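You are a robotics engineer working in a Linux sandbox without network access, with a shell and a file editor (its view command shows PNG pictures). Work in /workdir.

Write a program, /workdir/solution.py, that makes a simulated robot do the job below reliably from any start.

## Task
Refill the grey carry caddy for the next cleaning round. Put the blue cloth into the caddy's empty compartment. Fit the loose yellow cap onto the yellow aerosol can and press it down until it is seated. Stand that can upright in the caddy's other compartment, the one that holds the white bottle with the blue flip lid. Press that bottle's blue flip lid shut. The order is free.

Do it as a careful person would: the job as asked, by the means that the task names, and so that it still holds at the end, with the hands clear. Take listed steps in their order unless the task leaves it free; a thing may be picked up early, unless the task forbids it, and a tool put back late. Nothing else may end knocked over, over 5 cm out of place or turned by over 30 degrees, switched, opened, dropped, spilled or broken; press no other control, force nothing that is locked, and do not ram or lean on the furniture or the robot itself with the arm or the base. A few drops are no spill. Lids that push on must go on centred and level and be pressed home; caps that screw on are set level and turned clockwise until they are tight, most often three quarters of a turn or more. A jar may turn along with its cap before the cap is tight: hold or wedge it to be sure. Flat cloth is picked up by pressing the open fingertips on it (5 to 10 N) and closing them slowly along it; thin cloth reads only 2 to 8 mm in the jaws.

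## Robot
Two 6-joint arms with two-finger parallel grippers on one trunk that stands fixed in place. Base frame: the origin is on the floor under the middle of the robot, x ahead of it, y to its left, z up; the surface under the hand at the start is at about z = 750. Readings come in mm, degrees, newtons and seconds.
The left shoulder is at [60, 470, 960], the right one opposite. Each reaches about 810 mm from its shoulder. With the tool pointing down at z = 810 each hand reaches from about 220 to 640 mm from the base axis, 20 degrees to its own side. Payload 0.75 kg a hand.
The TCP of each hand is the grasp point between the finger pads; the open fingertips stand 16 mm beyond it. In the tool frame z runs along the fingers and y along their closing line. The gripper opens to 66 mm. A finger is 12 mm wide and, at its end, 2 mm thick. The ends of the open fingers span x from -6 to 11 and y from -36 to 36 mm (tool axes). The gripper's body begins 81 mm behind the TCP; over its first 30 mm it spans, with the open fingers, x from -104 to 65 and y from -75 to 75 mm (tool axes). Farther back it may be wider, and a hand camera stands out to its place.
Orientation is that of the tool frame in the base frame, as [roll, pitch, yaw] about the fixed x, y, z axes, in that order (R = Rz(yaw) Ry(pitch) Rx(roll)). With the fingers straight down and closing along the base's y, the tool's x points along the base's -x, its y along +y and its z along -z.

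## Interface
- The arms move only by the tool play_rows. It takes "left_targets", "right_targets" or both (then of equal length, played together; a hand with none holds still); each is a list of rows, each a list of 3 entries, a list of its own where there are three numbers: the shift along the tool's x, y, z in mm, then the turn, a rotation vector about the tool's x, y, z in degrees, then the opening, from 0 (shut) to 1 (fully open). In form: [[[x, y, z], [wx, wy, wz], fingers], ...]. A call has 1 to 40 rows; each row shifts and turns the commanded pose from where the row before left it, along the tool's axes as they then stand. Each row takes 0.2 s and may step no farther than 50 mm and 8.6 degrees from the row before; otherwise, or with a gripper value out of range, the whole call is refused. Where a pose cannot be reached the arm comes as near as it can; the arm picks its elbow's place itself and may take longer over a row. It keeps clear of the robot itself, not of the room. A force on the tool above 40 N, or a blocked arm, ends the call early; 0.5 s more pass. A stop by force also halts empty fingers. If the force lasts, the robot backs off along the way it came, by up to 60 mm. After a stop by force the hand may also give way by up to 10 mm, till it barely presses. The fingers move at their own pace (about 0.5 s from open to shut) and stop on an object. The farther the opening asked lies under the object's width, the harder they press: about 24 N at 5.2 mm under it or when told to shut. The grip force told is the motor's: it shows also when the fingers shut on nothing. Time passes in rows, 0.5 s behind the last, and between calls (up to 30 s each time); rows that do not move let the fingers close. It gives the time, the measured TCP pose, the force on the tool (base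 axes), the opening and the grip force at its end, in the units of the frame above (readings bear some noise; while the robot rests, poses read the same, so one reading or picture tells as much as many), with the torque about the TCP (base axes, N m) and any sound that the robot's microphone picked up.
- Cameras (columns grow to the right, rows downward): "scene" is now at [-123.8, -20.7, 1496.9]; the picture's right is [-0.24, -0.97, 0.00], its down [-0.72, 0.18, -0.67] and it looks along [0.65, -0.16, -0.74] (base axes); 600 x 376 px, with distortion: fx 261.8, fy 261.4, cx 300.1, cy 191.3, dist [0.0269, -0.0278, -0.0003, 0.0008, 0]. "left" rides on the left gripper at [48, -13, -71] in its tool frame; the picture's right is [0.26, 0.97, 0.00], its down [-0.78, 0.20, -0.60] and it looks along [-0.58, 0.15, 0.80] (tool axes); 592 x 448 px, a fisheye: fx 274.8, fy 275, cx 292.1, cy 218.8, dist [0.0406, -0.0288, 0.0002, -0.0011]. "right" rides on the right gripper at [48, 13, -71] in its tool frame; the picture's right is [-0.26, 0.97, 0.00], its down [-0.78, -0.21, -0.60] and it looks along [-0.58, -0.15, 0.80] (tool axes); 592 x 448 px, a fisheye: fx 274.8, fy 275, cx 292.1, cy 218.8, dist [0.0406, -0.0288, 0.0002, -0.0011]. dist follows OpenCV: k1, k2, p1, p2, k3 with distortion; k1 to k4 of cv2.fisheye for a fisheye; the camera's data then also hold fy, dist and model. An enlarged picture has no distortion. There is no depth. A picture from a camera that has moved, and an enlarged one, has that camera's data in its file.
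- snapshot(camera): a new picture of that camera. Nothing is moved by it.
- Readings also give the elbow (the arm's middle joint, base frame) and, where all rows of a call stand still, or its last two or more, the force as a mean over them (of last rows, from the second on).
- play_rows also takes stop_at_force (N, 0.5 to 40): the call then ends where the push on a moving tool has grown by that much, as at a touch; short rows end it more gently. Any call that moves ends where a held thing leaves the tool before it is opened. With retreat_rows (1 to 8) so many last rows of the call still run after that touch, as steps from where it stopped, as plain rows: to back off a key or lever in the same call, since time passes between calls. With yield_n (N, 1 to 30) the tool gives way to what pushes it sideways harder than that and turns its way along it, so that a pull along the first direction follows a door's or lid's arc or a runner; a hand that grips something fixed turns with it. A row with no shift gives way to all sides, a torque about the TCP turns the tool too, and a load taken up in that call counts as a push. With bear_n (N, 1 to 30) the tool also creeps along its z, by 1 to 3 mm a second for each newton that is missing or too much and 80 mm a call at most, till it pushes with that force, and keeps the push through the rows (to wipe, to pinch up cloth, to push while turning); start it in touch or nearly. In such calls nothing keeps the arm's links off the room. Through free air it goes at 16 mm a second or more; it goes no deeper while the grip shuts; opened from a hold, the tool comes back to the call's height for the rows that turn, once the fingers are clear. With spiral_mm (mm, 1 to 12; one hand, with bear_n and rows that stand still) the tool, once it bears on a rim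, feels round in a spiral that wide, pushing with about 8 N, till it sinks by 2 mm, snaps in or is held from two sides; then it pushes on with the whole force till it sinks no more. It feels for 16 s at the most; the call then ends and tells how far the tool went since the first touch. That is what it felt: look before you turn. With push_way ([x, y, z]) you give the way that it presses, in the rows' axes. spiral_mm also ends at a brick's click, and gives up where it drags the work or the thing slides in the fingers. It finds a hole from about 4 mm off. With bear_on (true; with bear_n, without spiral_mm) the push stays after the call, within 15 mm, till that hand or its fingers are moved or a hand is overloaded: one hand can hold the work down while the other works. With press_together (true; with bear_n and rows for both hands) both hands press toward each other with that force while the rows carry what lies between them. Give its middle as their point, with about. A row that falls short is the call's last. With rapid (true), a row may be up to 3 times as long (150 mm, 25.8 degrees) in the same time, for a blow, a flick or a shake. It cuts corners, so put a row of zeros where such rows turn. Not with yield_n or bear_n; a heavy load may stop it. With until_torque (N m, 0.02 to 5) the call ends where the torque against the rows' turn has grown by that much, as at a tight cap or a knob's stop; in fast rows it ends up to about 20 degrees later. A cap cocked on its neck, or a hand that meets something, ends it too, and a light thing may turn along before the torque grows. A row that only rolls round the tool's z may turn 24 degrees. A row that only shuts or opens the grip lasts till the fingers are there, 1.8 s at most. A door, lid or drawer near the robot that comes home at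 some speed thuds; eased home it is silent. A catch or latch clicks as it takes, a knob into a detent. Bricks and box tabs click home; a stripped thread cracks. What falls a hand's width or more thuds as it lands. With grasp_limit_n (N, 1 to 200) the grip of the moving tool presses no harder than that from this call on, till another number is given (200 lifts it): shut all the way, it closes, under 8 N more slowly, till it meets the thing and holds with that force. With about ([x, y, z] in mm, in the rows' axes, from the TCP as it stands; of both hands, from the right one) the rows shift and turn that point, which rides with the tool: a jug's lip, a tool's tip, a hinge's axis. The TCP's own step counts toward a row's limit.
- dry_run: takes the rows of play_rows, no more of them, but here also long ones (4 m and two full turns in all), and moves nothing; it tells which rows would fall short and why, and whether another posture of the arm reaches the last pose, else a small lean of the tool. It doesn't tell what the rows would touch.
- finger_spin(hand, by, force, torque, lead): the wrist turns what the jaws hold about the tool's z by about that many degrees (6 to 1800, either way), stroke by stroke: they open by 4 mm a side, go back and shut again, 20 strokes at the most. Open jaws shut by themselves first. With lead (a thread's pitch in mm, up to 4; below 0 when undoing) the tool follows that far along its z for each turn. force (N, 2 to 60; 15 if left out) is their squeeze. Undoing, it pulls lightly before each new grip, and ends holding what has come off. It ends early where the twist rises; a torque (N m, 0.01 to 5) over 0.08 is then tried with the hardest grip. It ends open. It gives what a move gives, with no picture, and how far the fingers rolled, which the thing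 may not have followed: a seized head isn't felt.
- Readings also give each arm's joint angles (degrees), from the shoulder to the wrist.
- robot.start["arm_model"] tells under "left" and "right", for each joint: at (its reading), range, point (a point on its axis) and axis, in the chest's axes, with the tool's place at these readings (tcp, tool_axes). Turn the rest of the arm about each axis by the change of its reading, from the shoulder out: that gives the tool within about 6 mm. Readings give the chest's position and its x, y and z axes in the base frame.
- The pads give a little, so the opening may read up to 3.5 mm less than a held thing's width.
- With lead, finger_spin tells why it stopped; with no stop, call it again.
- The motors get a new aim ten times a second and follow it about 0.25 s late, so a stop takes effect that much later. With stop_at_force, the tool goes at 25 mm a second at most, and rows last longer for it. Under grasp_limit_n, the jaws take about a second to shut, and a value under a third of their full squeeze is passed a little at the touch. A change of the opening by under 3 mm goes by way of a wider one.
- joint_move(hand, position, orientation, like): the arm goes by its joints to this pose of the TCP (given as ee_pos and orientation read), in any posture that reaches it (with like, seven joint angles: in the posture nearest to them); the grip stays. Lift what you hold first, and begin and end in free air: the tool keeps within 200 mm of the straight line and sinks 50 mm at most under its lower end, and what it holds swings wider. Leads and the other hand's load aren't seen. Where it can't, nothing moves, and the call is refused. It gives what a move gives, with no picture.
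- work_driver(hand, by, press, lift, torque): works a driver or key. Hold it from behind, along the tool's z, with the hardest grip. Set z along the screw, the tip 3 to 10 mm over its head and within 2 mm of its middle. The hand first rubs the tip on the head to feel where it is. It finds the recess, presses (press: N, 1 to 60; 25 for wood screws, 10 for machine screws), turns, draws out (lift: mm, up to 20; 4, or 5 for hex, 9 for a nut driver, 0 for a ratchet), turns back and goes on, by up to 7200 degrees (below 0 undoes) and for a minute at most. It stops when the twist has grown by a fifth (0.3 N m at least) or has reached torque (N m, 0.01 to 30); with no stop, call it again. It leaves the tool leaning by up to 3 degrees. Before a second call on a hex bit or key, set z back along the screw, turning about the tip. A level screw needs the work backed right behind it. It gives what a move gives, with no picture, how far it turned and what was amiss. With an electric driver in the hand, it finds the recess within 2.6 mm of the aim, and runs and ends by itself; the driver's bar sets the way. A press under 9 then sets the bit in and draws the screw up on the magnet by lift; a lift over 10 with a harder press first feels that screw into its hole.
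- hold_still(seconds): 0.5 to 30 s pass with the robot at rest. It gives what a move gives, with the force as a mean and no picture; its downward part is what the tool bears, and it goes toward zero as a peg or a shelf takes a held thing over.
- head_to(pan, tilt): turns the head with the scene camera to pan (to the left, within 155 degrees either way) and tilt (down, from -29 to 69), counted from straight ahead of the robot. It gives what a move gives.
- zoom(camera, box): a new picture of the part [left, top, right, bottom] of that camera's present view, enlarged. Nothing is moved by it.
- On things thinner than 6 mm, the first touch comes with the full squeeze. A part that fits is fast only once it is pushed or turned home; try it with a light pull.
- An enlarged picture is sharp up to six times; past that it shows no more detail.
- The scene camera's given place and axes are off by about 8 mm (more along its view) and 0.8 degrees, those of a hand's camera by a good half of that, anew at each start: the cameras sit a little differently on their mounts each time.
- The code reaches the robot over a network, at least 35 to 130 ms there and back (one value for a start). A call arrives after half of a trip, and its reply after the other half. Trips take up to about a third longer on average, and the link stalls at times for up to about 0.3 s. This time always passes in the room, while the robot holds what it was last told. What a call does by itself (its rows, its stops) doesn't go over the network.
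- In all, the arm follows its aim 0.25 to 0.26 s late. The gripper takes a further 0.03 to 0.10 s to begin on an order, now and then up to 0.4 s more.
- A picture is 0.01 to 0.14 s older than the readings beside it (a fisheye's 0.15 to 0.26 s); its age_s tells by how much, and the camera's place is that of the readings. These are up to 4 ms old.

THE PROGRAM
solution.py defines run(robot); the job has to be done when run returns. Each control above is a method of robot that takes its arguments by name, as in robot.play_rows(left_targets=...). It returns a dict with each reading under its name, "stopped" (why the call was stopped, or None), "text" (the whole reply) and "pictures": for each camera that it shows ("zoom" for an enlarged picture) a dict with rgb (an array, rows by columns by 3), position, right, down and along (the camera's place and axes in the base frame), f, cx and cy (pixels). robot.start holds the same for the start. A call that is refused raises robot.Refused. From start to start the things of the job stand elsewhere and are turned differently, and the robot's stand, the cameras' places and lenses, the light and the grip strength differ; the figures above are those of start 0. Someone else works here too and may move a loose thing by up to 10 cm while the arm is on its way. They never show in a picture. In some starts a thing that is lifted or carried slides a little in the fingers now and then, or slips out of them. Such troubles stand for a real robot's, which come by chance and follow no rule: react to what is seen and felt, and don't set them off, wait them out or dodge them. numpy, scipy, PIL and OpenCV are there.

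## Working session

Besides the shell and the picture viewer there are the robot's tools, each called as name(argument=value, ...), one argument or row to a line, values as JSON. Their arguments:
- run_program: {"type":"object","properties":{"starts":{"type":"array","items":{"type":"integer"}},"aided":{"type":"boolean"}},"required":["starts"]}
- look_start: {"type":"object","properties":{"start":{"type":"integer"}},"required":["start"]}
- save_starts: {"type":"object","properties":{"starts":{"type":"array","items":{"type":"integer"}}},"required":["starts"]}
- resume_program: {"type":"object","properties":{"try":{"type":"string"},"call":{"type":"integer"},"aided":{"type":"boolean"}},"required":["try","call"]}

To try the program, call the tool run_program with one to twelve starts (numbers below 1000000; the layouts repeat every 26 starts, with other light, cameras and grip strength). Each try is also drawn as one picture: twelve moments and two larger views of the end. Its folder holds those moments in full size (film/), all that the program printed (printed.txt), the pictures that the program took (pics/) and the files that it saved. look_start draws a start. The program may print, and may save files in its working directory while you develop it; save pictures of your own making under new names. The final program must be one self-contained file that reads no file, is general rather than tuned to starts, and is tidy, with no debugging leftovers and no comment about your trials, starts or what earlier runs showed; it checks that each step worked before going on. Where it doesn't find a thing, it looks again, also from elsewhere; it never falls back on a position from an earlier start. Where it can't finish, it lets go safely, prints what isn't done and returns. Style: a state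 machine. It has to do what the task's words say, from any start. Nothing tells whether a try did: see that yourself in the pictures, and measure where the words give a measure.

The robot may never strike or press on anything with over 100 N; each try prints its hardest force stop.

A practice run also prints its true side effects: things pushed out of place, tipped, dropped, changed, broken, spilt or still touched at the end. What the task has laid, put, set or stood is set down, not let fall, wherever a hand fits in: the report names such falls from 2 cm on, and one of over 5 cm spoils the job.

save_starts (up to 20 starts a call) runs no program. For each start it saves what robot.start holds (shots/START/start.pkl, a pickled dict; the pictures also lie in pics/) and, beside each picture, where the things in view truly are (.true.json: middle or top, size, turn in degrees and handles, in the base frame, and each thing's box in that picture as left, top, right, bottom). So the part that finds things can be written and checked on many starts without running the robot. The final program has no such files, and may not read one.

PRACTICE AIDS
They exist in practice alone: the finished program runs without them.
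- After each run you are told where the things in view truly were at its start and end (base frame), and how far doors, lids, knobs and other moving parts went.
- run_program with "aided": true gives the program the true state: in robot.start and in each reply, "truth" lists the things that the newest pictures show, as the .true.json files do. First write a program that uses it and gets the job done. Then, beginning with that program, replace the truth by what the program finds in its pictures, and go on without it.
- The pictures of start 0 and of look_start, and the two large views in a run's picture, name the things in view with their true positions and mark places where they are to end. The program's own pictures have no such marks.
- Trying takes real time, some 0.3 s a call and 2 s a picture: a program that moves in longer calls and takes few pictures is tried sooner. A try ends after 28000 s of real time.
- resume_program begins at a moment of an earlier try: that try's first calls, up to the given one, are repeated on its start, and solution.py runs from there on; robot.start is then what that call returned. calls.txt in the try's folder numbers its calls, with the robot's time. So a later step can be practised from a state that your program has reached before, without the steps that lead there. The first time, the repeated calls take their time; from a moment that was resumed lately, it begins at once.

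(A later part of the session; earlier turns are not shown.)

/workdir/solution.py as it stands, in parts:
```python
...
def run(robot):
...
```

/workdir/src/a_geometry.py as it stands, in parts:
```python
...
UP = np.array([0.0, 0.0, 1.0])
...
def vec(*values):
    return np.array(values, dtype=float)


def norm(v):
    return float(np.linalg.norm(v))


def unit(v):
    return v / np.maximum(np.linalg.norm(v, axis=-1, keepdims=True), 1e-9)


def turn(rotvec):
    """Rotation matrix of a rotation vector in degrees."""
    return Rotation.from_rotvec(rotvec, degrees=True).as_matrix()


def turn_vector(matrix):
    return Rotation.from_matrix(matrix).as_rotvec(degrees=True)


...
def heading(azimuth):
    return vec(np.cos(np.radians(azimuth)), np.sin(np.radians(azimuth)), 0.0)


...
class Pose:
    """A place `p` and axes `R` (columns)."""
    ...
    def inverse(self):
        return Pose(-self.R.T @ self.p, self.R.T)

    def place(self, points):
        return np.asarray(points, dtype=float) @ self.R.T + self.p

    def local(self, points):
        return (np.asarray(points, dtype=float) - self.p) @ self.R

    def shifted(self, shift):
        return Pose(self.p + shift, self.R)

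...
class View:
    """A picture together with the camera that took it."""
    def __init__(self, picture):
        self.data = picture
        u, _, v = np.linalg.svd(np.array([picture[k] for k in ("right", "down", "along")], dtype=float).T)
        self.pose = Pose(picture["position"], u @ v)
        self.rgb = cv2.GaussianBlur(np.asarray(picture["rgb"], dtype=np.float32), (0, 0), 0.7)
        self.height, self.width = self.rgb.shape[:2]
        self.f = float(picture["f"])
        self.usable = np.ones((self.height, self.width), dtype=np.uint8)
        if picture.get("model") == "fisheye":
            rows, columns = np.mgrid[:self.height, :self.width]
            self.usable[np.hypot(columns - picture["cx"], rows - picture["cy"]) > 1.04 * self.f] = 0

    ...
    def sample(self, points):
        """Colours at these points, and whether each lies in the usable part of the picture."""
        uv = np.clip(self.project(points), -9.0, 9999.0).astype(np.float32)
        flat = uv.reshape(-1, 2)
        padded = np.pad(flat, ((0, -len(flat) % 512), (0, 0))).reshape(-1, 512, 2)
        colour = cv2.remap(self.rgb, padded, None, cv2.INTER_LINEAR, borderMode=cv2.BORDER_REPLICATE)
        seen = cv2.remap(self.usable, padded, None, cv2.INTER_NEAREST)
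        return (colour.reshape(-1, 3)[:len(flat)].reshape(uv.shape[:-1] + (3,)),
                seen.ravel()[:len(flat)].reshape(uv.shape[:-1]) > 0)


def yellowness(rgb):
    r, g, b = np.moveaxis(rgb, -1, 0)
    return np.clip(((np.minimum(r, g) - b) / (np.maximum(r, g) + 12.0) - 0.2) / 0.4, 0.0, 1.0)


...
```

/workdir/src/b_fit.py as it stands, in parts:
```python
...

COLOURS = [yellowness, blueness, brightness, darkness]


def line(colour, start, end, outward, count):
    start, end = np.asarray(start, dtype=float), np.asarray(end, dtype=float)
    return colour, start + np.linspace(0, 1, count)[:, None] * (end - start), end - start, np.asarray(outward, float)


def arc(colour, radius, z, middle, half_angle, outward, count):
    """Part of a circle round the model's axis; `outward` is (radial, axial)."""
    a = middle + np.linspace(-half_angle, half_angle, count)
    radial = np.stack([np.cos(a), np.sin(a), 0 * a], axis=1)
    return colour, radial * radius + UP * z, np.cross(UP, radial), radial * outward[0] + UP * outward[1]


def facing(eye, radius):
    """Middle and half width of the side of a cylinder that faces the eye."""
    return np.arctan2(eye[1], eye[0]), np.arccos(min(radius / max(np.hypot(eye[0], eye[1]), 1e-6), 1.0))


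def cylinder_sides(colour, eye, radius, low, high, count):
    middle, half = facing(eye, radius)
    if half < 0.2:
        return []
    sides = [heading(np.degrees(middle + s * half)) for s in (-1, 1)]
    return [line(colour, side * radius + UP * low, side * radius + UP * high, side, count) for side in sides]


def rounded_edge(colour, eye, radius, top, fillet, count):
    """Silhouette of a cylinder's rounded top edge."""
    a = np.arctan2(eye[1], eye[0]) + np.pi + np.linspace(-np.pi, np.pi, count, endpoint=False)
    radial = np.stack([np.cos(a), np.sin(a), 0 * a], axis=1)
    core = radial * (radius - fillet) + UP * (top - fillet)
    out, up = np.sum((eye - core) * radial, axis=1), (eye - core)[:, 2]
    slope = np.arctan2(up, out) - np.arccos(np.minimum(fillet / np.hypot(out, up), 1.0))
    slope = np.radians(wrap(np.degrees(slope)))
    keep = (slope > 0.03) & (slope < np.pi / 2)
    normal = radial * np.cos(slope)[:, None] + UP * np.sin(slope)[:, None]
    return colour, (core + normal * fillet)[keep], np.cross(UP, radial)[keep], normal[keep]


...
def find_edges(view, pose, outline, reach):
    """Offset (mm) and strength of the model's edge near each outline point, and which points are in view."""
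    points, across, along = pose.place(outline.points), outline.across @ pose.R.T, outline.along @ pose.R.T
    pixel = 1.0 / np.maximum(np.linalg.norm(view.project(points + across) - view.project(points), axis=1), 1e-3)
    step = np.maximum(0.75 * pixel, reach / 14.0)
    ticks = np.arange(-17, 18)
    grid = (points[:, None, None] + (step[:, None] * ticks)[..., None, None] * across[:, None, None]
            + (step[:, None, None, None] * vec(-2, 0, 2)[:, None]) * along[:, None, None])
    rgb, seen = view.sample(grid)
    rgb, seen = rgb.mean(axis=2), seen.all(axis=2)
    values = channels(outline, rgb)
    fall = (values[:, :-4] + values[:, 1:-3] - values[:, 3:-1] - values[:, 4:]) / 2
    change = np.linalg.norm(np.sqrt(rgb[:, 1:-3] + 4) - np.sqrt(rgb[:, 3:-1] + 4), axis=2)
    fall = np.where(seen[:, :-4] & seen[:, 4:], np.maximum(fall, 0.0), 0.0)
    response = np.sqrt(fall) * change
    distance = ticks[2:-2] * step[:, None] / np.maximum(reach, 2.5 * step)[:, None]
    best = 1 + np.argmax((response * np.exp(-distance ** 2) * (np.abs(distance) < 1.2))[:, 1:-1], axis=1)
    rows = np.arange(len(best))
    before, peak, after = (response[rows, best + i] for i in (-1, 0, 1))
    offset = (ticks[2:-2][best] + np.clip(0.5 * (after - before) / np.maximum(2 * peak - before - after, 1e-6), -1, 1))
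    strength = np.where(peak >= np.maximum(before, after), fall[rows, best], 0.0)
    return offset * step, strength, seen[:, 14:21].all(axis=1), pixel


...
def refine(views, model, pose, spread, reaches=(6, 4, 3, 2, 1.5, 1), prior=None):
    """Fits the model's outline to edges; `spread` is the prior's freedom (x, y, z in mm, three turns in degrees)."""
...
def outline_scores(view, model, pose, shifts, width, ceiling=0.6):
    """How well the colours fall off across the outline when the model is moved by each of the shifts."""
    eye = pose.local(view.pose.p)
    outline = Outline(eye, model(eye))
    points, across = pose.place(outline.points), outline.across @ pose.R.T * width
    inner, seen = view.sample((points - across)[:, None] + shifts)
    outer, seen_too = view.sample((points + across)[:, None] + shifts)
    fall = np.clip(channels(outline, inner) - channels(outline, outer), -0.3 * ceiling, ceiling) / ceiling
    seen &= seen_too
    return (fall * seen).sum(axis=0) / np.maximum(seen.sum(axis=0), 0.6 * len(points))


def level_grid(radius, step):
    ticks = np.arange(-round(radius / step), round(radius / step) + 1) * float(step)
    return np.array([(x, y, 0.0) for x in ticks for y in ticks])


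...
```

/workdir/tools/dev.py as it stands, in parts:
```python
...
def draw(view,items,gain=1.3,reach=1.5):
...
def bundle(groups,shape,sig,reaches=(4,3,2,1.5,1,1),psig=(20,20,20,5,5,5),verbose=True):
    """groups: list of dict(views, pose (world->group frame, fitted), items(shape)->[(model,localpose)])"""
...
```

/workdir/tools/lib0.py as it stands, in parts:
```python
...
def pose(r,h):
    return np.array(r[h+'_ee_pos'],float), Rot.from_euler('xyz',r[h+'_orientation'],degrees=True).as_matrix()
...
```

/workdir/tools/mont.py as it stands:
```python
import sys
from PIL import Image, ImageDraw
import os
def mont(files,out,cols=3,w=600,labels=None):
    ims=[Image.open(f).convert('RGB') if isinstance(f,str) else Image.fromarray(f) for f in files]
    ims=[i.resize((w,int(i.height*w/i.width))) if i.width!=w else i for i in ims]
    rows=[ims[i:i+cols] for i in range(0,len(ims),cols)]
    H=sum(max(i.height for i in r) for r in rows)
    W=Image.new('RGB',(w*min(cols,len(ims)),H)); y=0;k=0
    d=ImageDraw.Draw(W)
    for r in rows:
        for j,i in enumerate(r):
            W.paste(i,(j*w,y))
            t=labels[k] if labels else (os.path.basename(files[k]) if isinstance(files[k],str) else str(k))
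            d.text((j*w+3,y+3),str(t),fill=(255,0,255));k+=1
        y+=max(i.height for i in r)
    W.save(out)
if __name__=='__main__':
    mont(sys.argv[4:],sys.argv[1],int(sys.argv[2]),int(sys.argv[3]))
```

```bash
cd /workdir; python3 - <<'E'
import re
s=open('src/a_geometry.py').read()
s=s.replace('''        self.usable = np.ones((self.height, self.width), dtype=np.uint8)
''','''        self.blind = []
        self.usable = np.ones((self.height, self.width), dtype=np.uint8)
''').replace('> 1.04 * self.f] = 0','> 1.09 * self.f] = 0')
s=s.replace('''        return (colour.reshape(-1, 3)[:len(flat)].reshape(uv.shape[:-1] + (3,)),
                seen.ravel()[:len(flat)].reshape(uv.shape[:-1]) > 0)
''','''        seen = seen.ravel()[:len(flat)].reshape(uv.shape[:-1]) > 0
        for planes in self.blind:
            seen &= (unit(self.pose.local(points)) @ planes.T).max(axis=-1) > 0.008
        return colour.reshape(-1, 3)[:len(flat)].reshape(uv.shape[:-1] + (3,)), seen
''')
open('src/a_geometry.py','w').write(s)
s=open('src/b_fit.py').read()
s=s.replace('''COLOURS = [yellowness, blueness, brightness, darkness]
''','''def contrast(rgb):
    """Marks edges that may show as any change of colour."""
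    return np.zeros(rgb.shape[:-1], dtype=np.float32)


COLOURS = [yellowness, blueness, brightness, darkness, contrast]
''')
s=s.replace('''    fall = np.where(seen[:, :-4] & seen[:, 4:], np.maximum(fall, 0.0), 0.0)
''','''    fall = np.where((outline.colour == COLOURS.index(contrast))[:, None], 0.15 * change, fall)
    fall = np.where(seen[:, :-4] & seen[:, 4:], np.maximum(fall, 0.0), 0.0)
''')
s=s.replace('''def cylinder_sides(colour, eye, radius, low, high, count):
    middle, half = facing(eye, radius)
    if half < 0.2:
        return []
    sides = [heading(np.degrees(middle + s * half)) for s in (-1, 1)]
    return [line(colour, side * radius + UP * low, side * radius + UP * high, side, count) for side in sides]
''','''def cylinder_sides(colour, eye, radius, low, high, count, taper=0.0):
    """Both silhouette lines of a cylinder whose radius shrinks by `taper` for each mm of height."""
    middle, half = facing(eye, radius - taper * eye[2])
    if half < 0.2:
        return []
    sides = [heading(np.degrees(middle + s * half)) for s in (-1, 1)]
    return [line(colour, side * (radius - taper * low) + UP * low, side * (radius - taper * high) + UP * high,
                 side, count) for side in sides]
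''')
s=s.replace("keep = (slope > 0.03)","keep = (slope > 0.1)")
s=s.replace('''    seen &= seen_too
    return (fall * seen).sum(axis=0) / np.maximum(seen.sum(axis=0), 0.6 * len(points))''','''    coloured = outline.colour != COLOURS.index(contrast)
    seen &= seen_too & coloured[:, None]
    return (fall * seen).sum(axis=0) / np.maximum(seen.sum(axis=0), 0.6 * coloured.sum())''')
open('src/b_fit.py','w').write(s)
E
cat > src/c_models.py <<'E'


# ---------------------------------------------------------------- the things' shapes (mm)

CAP_RADIUS, CAP_HEIGHT, CAP_FILLET, CAP_TAPER = 28.5, 52.0, 4.0, 0.02
CAN_RADIUS, CAN_HEIGHT = 28.0, 195.0
LABEL_LOW, LABEL_HIGH, LABEL_BAND = 4.0, 160.0, 16.0
CADDY_HALF_LENGTH, CADDY_HALF_WIDTH, CADDY_CORNER = 180.0, 130.0, 30.0
RIM_HEIGHT, RIM_BAND, CADDY_FLOOR = 118.0, 6.0, 4.0
HANDLE_HEIGHT, HANDLE_HALF_LENGTH, DIVIDER_HALF, DIVIDER_SLOPE = 210.0, 102.0, 6.0, 1.25
COLLAR_RADIUS, COLLAR_HEIGHT, COLLAR_TOP = 20.0, 18.0, 205.0
HINGE_X, HINGE_Z, LID_RADIUS, LID_THICKNESS, LID_LOW = 20.0, 6.0, 20.0, 8.0, -5.0
TIP = vec(3.0, -1.2, 16.0)


def finger_edges(gap, side):
    """A fingertip's corners (inner front, inner rear, outer front) and the ways its long edges run."""
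    front = TIP + vec(5.04, side * gap / 2, 0)
    return (front, front - vec(10.08, 0, 0), front + vec(0, side * 1.4, 0),
            vec(0.197, side * 0.451, -1), vec(-0.348, side * 0.096, -1))


def fingers_model(gap):
    """The open fingers as the hand's own camera sees them, in the tool frame."""
    parts = []
    for side in (-1, 1):
        front, rear, outer, front_run, rear_run = finger_edges(gap, side)
        parts += [line(darkness, outer + front_run, outer + 28 * front_run, (1, side, 0), 12),
                  line(darkness, 0.9 * front + 0.1 * rear, 0.1 * front + 0.9 * rear, (0, -side, 1), 10),
                  line(darkness, rear + rear_run, rear + 40 * rear_run, (-1, -side, 0), 12)]
    return lambda eye: parts


def finger_shadows(mount, gap):
    """For each finger, the planes (camera axes) that bound what it hides."""
    shadows = []
    for side in (-1, 1):
        front, rear, outer, front_run, rear_run = finger_edges(gap, side)
        inside = mount.local(front + 10 * (front_run + rear_run))
        edges = [(outer, outer + front_run), (front, rear), (rear, rear + rear_run)]
        normals = unit(np.array([np.cross(*mount.local(edge)) for edge in edges]))
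        shadows.append(-normals * np.sign(normals @ inside)[:, None])
    return shadows


def cap_model(eye):
    """The cap, from the middle of its open lower end."""
    middle, half = facing(eye, CAP_RADIUS)
    wall = CAP_HEIGHT - CAP_FILLET
    return (cylinder_sides(yellowness, eye, CAP_RADIUS, 2, wall - 1, 14, CAP_TAPER)
            + [arc(yellowness, CAP_RADIUS, 0.0, middle, 0.93 * half, (0, -1), 22),
               rounded_edge(yellowness, eye, CAP_RADIUS - CAP_TAPER * wall, CAP_HEIGHT, CAP_FILLET, 48)])


def can_model(eye):
    """The bare can, from the middle of its foot: its sides and the yellow bands at both ends of its label."""
    middle, half = facing(eye, CAN_RADIUS)
    return (cylinder_sides(yellowness, eye, CAN_RADIUS, LABEL_LOW + 2, LABEL_LOW + LABEL_BAND - 2, 5)
            + cylinder_sides(yellowness, eye, CAN_RADIUS, LABEL_HIGH - LABEL_BAND + 2, LABEL_HIGH - 2, 6)
            + cylinder_sides(contrast, eye, CAN_RADIUS, LABEL_LOW + LABEL_BAND, LABEL_HIGH - LABEL_BAND, 24)
            + [arc(yellowness, CAN_RADIUS, LABEL_LOW, middle, 0.85 * half, (0, -1), 16),
               arc(yellowness, CAN_RADIUS, LABEL_HIGH, middle, 0.85 * half, (0, 1), 22)])


def divider_height(y):
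    return HANDLE_HEIGHT - DIVIDER_SLOPE * np.maximum(np.abs(y) - HANDLE_HALF_LENGTH, 0.0)


def caddy_model(eye):
    """The caddy, from the middle of its foot, its length along y: the light bands of its rim and divider."""
    parts = []
    for sx in (-1, 1):
        for sy in (-1, 1):
            for inset, fade in ((RIM_BAND, -1), (0.0, 1)):
                x, y, radius = CADDY_HALF_WIDTH - inset, CADDY_HALF_LENGTH - inset, CADDY_CORNER - inset
                corner = vec(sx * (x - radius), sy * (y - radius), RIM_HEIGHT)
                colour = brightness if fade < 0 else contrast
                _, points, along, outward = arc(colour, radius, 0, np.arctan2(sy, sx), 0.6, (fade, 0), 4)
                parts += [line(colour, (sx * x, sy * 7, RIM_HEIGHT), (sx * x, corner[1], RIM_HEIGHT), (sx * fade, 0, 0), 12),
                          line(colour, (sx * 18, sy * y, RIM_HEIGHT), (corner[0], sy * y, RIM_HEIGHT), (0, sy * fade, 0), 9),
                          (colour, points + corner, along, outward)]
    parts = [unhidden(eye, part) for part in parts]
    near = np.sign(eye[0]) or 1.0
    for sy in (-1, 1):
        top = [vec(0, sy * y, divider_height(y)) for y in
               (5, HANDLE_HALF_LENGTH - 18, HANDLE_HALF_LENGTH + 12, CADDY_HALF_LENGTH - 14)]
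        for sx in (-1, 1):
            colour, side = brightness if sx == near else contrast, vec(sx * DIVIDER_HALF, 0, 0)
            parts += [line(colour, top[0] + side, top[1] + side, side, 9),
                      line(colour, top[2] + side, top[3] + side, side, 9)]
    return parts


def unhidden(eye, part):
    """The part without those of its points that the caddy's divider hides."""
    colour, points, along, outward = part
    share = eye[0] / (eye[0] - points[:, 0] + 1e-6)
    crossing = eye + share[:, None] * (points - eye)
    keep = (share < 0) | (share > 1) | (crossing[:, 2] > divider_height(crossing[:, 1]) + 10)
    return colour, points[keep], np.broadcast_to(along, points.shape)[keep], np.broadcast_to(outward, points.shape)[keep]


def plain_cylinder(colour, eye, radius, height, count):
    """Outer contour of a short cylinder that stands on z = 0."""
    middle, half = facing(eye, radius)
    near_z, far_z = (0.0, height) if eye[2] > height / 2 else (height, 0.0)
    parts = cylinder_sides(colour, eye, radius, 0.15 * height, 0.85 * height, 3)
    parts.append(arc(colour, radius, far_z, middle + np.pi, np.pi - half - 0.1, (1, 0.01 * (far_z - near_z)), count))
    if half > 0.3:
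        parts.append(arc(colour, radius, near_z, middle, half - 0.1, (1, 0.01 * (near_z - far_z)), count * 2 // 3))
    return parts


def placed(pose, shape, eye):
    """The parts of `shape` when its frame lies at `pose` in the model's frame."""
    return [(colour, pose.place(points), along @ pose.R.T, outward @ pose.R.T)
            for colour, points, along, outward in shape(pose.local(eye))]


def collar_model(eye):
    """The bottle's blue collar, from the middle of its top; the hinge lies toward +x."""
    return placed(Pose(-UP * COLLAR_HEIGHT), lambda e: plain_cylinder(blueness, e, COLLAR_RADIUS, COLLAR_HEIGHT, 24), eye)


def lid_pose(angle):
    """The flip lid's frame (middle of its lower edge) in the collar's frame."""
    return Pose(vec(HINGE_X, 0, HINGE_Z), turn(vec(0, angle, 0))) @ Pose(vec(-HINGE_X, 0, LID_LOW))


def lid_model(angle):
    return lambda eye: placed(lid_pose(angle), lambda e: plain_cylinder(blueness, e, LID_RADIUS, LID_THICKNESS, 24), eye)
E
cat >> tools/dev.py <<'E'
MOUNT={h:Pose(vec(48,12.7*s,-71.2),pickle.load(open('/workdir/view/mount.pkl','rb'))[h][1]) for h,s in(('left',-1),('right',1))}
def calib(h,pics,gap=66):
    vs=[View(p) for p in pics]
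    for v in vs: v.pose=MOUNT[h]
    g=np.array([(x,y,z) for x in range(-12,13) for y in range(-9,10) for z in range(-14,15,2)],float)
    sc=outline_scores(vs[0],fingers_model(gap),Pose((0,0,0)),g,1.)
    f=refine(vs,fingers_model(gap),Pose(g[np.argmax(sc)]),(6,6,6,.4,.4,.4),reaches=(3,2,1,1,.6),prior=Pose((0,0,0)))
    return f.pose.inverse()@MOUNT[h]
def handview(l,mount):
    h=l['cam']; v=View(l['pic']); v.tool=v.pose@MOUNT[h].inverse(); v.pose=v.tool@mount; v.blind=finger_shadows(mount,l['r'][h+'_finger_gap']); return v
def withq(q,f):
    def m(eye):
        globals().update(q); return f(eye)
    return m
E
cat > tools/t4.py <<'E'
exec(open('/workdir/tools/dev.py').read())
L=pickle.load(open('runs/005_start0/log.pkl','rb'))
mt={'left':calib('left',[L[i]['pic'] for i in(5,6,11,12)]),'right':calib('right',[L[i]['pic'] for i in(34,36,42)])}
print({h:m.p for h,m in mt.items()})
O=vec(380,100,850)
def items(q,v):
    o=[]
    if 'p' in v.what: o.append((withq(q,cap_model),Pose(vec(370,270,750)-O)))
    if 'n' in v.what: o.append((withq(q,can_model),Pose(vec(360,166,750)-O)))
    if 'd' in v.what: o.append((withq(q,caddy_model),Pose(vec(390,-90,750)-O)))
    if 'b' in v.what:
        B=Pose(vec(449,-201,750+q.get('COLLAR_TOP',COLLAR_TOP))-O)
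        o+=[(withq(q,collar_model),B),(withq(q,lid_model(120)),B)]
    return o
G=[]
def grp(idx,what,init):
    vs=[]
    for i in idx:
        v=View(L[i]['pic']) if L[i]['cam']=='scene' else handview(L[i],mt[L[i]['cam']]); v.what=what; v.i=i; vs.append(v)
    g=dict(views=vs,pose=init@Pose(O),items=items); G.append(g); return g
grp((1,2,3,4),'pndb',(Pose((0,0,0),turn(vec(.08,.03,-.75)))).inverse())
c=View(L[0]['pic']).pose; G[0]['pose']=c@Pose(c.p+[6.16,-3.79,3.15],turn(vec(.08,.03,-.75))@c.R).inverse()@Pose(O)
def auto(idx,what,model,P,rot):
    g=grp(idx,what,Pose((0,0,0))); v=g['views'][-1]; p=Pose(P,turn(vec(*rot)))
    gr=np.concatenate([level_grid(24,3)+UP*z for z in(-16,-8,0,8,16)]); s=outline_scores(v,model,p,gr,2.5); p=p.shifted(gr[np.argmax(s)])
    f=refine(g['views'],model,p,(30,30,30,3,3,.01 if model is not caddy_model else 3),reaches=(8,6,4,3,2,2))
    g['pose']=f.pose@Pose(O-P)
for idx in ((13,14),(16,17),(19,20)): auto(idx,'p',cap_model,vec(370,270,750),(1.5,-3.5,0))
for idx in ((24,25),(28,29),(30,31)): auto(idx,'n',can_model,vec(360,166,750),(1.5,-3.5,0))
for idx in ((36,),(38,),(40,),(33,)): auto(idx,'d',caddy_model,vec(390,-90,750),(0,-3,0))
both=lambda e: collar_model(e)+lid_model(120)(e)
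for idx in ((37,),(41,),(43,),(45,),(47,)): auto(idx,'b',both,vec(449,-201,955),(0,-3,0))
names='CAP_FILLET CAP_TAPER CAP_HEIGHT CAN_RADIUS LABEL_LOW LABEL_HIGH CADDY_CORNER RIM_HEIGHT RIM_BAND CADDY_HALF_LENGTH CADDY_HALF_WIDTH HANDLE_HEIGHT HANDLE_HALF_LENGTH DIVIDER_HALF DIVIDER_SLOPE COLLAR_RADIUS COLLAR_HEIGHT COLLAR_TOP HINGE_Z LID_RADIUS LID_THICKNESS LID_LOW'.split()
q={k:globals()[k] for k in names}; sg={k:3. for k in names}; sg.update(CAP_TAPER=.03,DIVIDER_SLOPE=.2,CAP_HEIGHT=.3,CADDY_HALF_LENGTH=.3)
q=bundle(G,q,sg,reaches=(5,4,3,2,2,1.5,1.5,1))
for g in G: print([v.i for v in g['views']],g['pose'].p-O,turn_vector(g['pose'].R))
ims=[];lab=[]
for g in G:
    for v in g['views']:
        if v.i in(1,3,14,17,20,25,29,36,40,43,45,47): ims.append(draw(v,[(m,g['pose']@p) for m,p in items(q,v)])); lab.append(v.i)
mont(ims,'view/a.png',4,450,lab)
E
python3 tools/t4.py
```

```text
{'left': array([ 45.71, -14.56, -64.02]), 'right': array([ 41.54,   9.84, -66.16])}
{'CAP_FILLET': '4.275+-0.40', 'CAP_TAPER': '0.029+-0.00', 'CAP_HEIGHT': '51.708+-0.22', 'CAN_RADIUS': '27.771+-0.04', 'LABEL_LOW': '3.417+-0.27', 'LABEL_HIGH': '162.746+-0.36', 'CADDY_CORNER': '34.278+-0.39', 'RIM_HEIGHT': '118.894+-0.29', 'RIM_BAND': '5.994+-0.08', 'CADDY_HALF_LENGTH': '179.926+-0.08', 'CADDY_HALF_WIDTH': '129.644+-0.15', 'HANDLE_HEIGHT': '211.366+-0.37', 'HANDLE_HALF_LENGTH': '99.456+-0.22', 'DIVIDER_HALF': '5.385+-0.05', 'DIVIDER_SLOPE': '1.250+-0.01', 'COLLAR_RADIUS': '19.790+-0.06', 'COLLAR_HEIGHT': '12.823+-0.16', 'COLLAR_TOP': '209.346+-0.34', 'HINGE_Z': '2.193+-0.14', 'LID_RADIUS': '19.687+-0.06', 'LID_THICKNESS': '7.868+-0.21', 'LID_LOW': '-1.404+-0.17'} inl 0.99
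[1, 2, 3, 4] [-5.02 11.24 -5.95] [ 0.34 -0.55  0.64]
[13, 14] [ -9.63 -11.17   1.35] [ 0.58 -5.02  0.24]
[16, 17] [-11.19 -13.76   1.71] [ 0.47 -3.81  0.05]
[19, 20] [-6.43 -8.8   1.28] [ 0.6  -3.1   0.03]
[24, 25] [-0.3  -4.93 -0.11] [ 1.83 -3.56  0.15]
[28, 29] [ 0.29 -4.77  1.61] [ 1.51 -3.67 -0.03]
[30, 31] [ 3.22 -3.2   1.16] [ 1.15 -2.88 -0.  ]
[36] [12.13  6.92 15.41] [ 3.62 -0.36 -1.65]
[38] [8.5  9.66 8.11] [ 2.65 -0.31 -2.37]
[40] [21.44  2.27  0.59] [ 0.27  0.62 -3.05]
[33] [13.75 -4.4   6.65] [ 1.78 -3.75 -2.57]
[37] [16.82  4.8   8.85] [ 2.1  -0.57 -2.68]
[41] [19.79  3.77  6.98] [ 1.3   0.67 -2.92]
[43] [12.91 11.9  15.46] [ 3.19 -1.29 -2.  ]
[45] [12.3  11.3  16.34] [ 3.03 -0.53 -2.05]
[47] [11.75  4.56 11.93] [ 2.18  2.6  -2.27]
```

View /workdir/view/a.png

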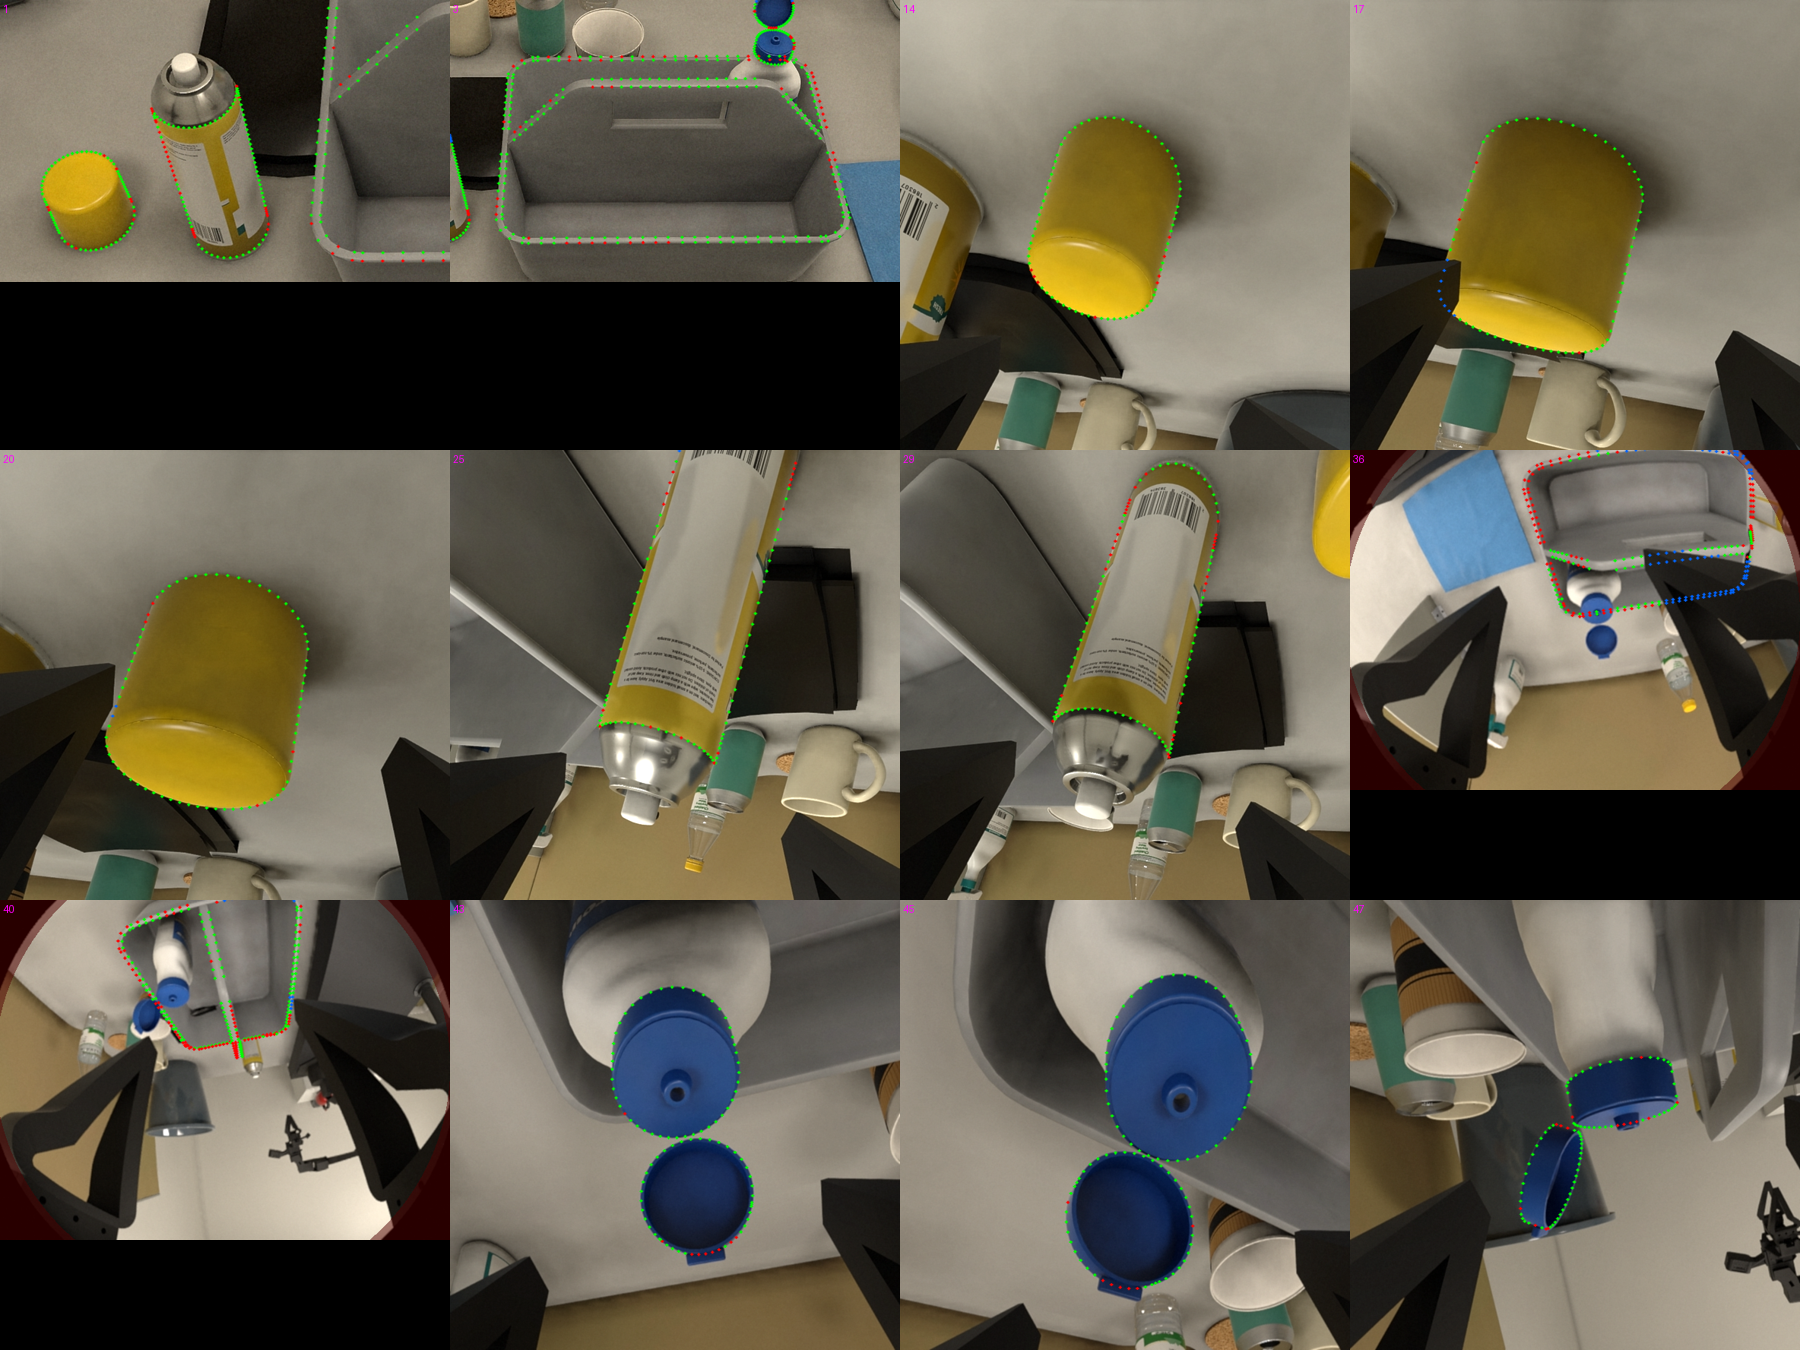

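```bash
cd /workdir; python3 - <<'E'
s=open('src/c_models.py').read()
a=s.index('CAP_RADIUS, CAP_HEIGHT'); b=s.index('TIP = ')
s=s[:a]+'''CAP_RADIUS, CAP_HEIGHT, CAP_FILLET, CAP_TAPER = 28.5, 51.8, 4.3, 0.029
CAN_RADIUS, CAN_HEIGHT = 27.8, 195.0
LABEL_LOW, LABEL_HIGH, LABEL_BAND = 3.4, 162.7, 16.0
CADDY_HALF_LENGTH, CADDY_HALF_WIDTH, CADDY_CORNER = 180.0, 129.7, 34.3
RIM_HEIGHT, RIM_BAND, CADDY_FLOOR = 119.0, 6.0, 4.0
HANDLE_HEIGHT, HANDLE_HALF_LENGTH, DIVIDER_HALF, DIVIDER_SLOPE = 211.4, 99.5, 5.4, 1.25
COLLAR_RADIUS, COLLAR_HEIGHT, COLLAR_TOP = 19.8, 12.8, 209.3
HINGE_X, HINGE_Z, LID_RADIUS, LID_THICKNESS, LID_LOW = 20.0, 2.2, 19.7, 7.9, -1.4
'''+s[b:]
open('src/c_models.py','w').write(s)
E
cat >> tools/dev.py <<'E'
def start(s):
    d=pickle.load(open(f'/workdir/shots/{s}/start.pkl','rb')); T={}
    for c in ['scene','left','right']:
        for t in json.load(open(f'/workdir/shots/{s}/pics/000_{c}.true.json'))['things']:
            if t['name']=='lid' and t['size'][0]<50: continue
            T[t['name']]=t
    cad=vec(*T['carry caddy']['centre'][:2],750)
    return d,dict(caddy=cad,cap=cad+[-20,360,0],can=vec(*T['furniture polish can']['centre'][:2],750),cloth=vec(*T['cleaning cloth']['centre']),collar=vec(*T['cream cleaner']['centre'][:2],959.3))
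E
cat > tools/t5.py <<'E'
exec(open('/workdir/tools/dev.py').read())
print([int(norm(start(s)[1]['can']-start(s)[1]['cap'])) for s in range(26)])
for cam in('scene','right'):
  A=[]
  for s in range(40):
    d,T=start(s); v=View(d['pictures'][cam]); px=v.rgb.reshape(-1,3)
    mx=px.max(1); ok=(mx>80)&(mx<245)&((mx-px.min(1))/np.maximum(mx,1)<.38); g=np.median(px[ok]/px[ok].mean(1,keepdims=True),0)
    def med(P,r,sel=None):
        c,k=v.sample(P+level_grid(r,r/8).reshape(-1,3)); c=c[k]/g
        if sel: c=c[sel(c)]
        return np.median(c,0) if len(c)>3 else np.full(3,np.nan)
    cl=med(T['cloth']+[40,30,0],50,lambda c:c[:,2]>c[:,0]+20); co=med(T['collar'],40,lambda c:(c[:,2]>c[:,0]*1.9)); cp=med(T['cap']+[0,0,40],40,lambda c:yellowness(c)>.6)
    A.append(np.r_[g,cl/cl[2],cl[2],co/co[2],co[2],cp/cp[0],cp[0]])
  A=np.array(A); print(cam,'gain | cloth | collar | cap'); print(np.nanmin(A,0)); print(np.nanmedian(A,0)); print(np.nanmax(A,0))
E
python3 tools/t5.py
```

```text
[104, 122, 171, 201, 156, 110, 123, 97, 174, 170, 133, 213, 89, 123, 142, 243, 127, 126, 91, 151, 232, 95, 79, 205, 206, 147]
scene gain | cloth | collar | cap
[  1.02   1.01   0.84   0.45   0.7    1.   116.62   0.26   0.5    1.    74.35   1.     0.83   0.12 108.68]
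[  1.09   1.03   0.88   0.47   0.72   1.   147.83   0.29   0.53   1.   107.14   1.     0.86   0.14 152.92]
[  1.15   1.06   0.93   0.48   0.72   1.   178.3    0.37   0.58   1.   135.34   1.     0.87   0.17 181.86]
right gain | cloth | collar | cap
[  1.01   1.01   0.84   0.44   0.71   1.   139.91   0.28   0.53   1.    92.27   1.     0.84   0.14 122.07]
[  1.08   1.03   0.89   0.46   0.72   1.   169.07   0.31   0.56   1.   127.15   1.     0.85   0.16 179.63]
[  1.13   1.04   0.96   0.48   0.73   1.   225.04   0.36   0.59   1.   184.22   1.     0.89   0.36 230.43]
```

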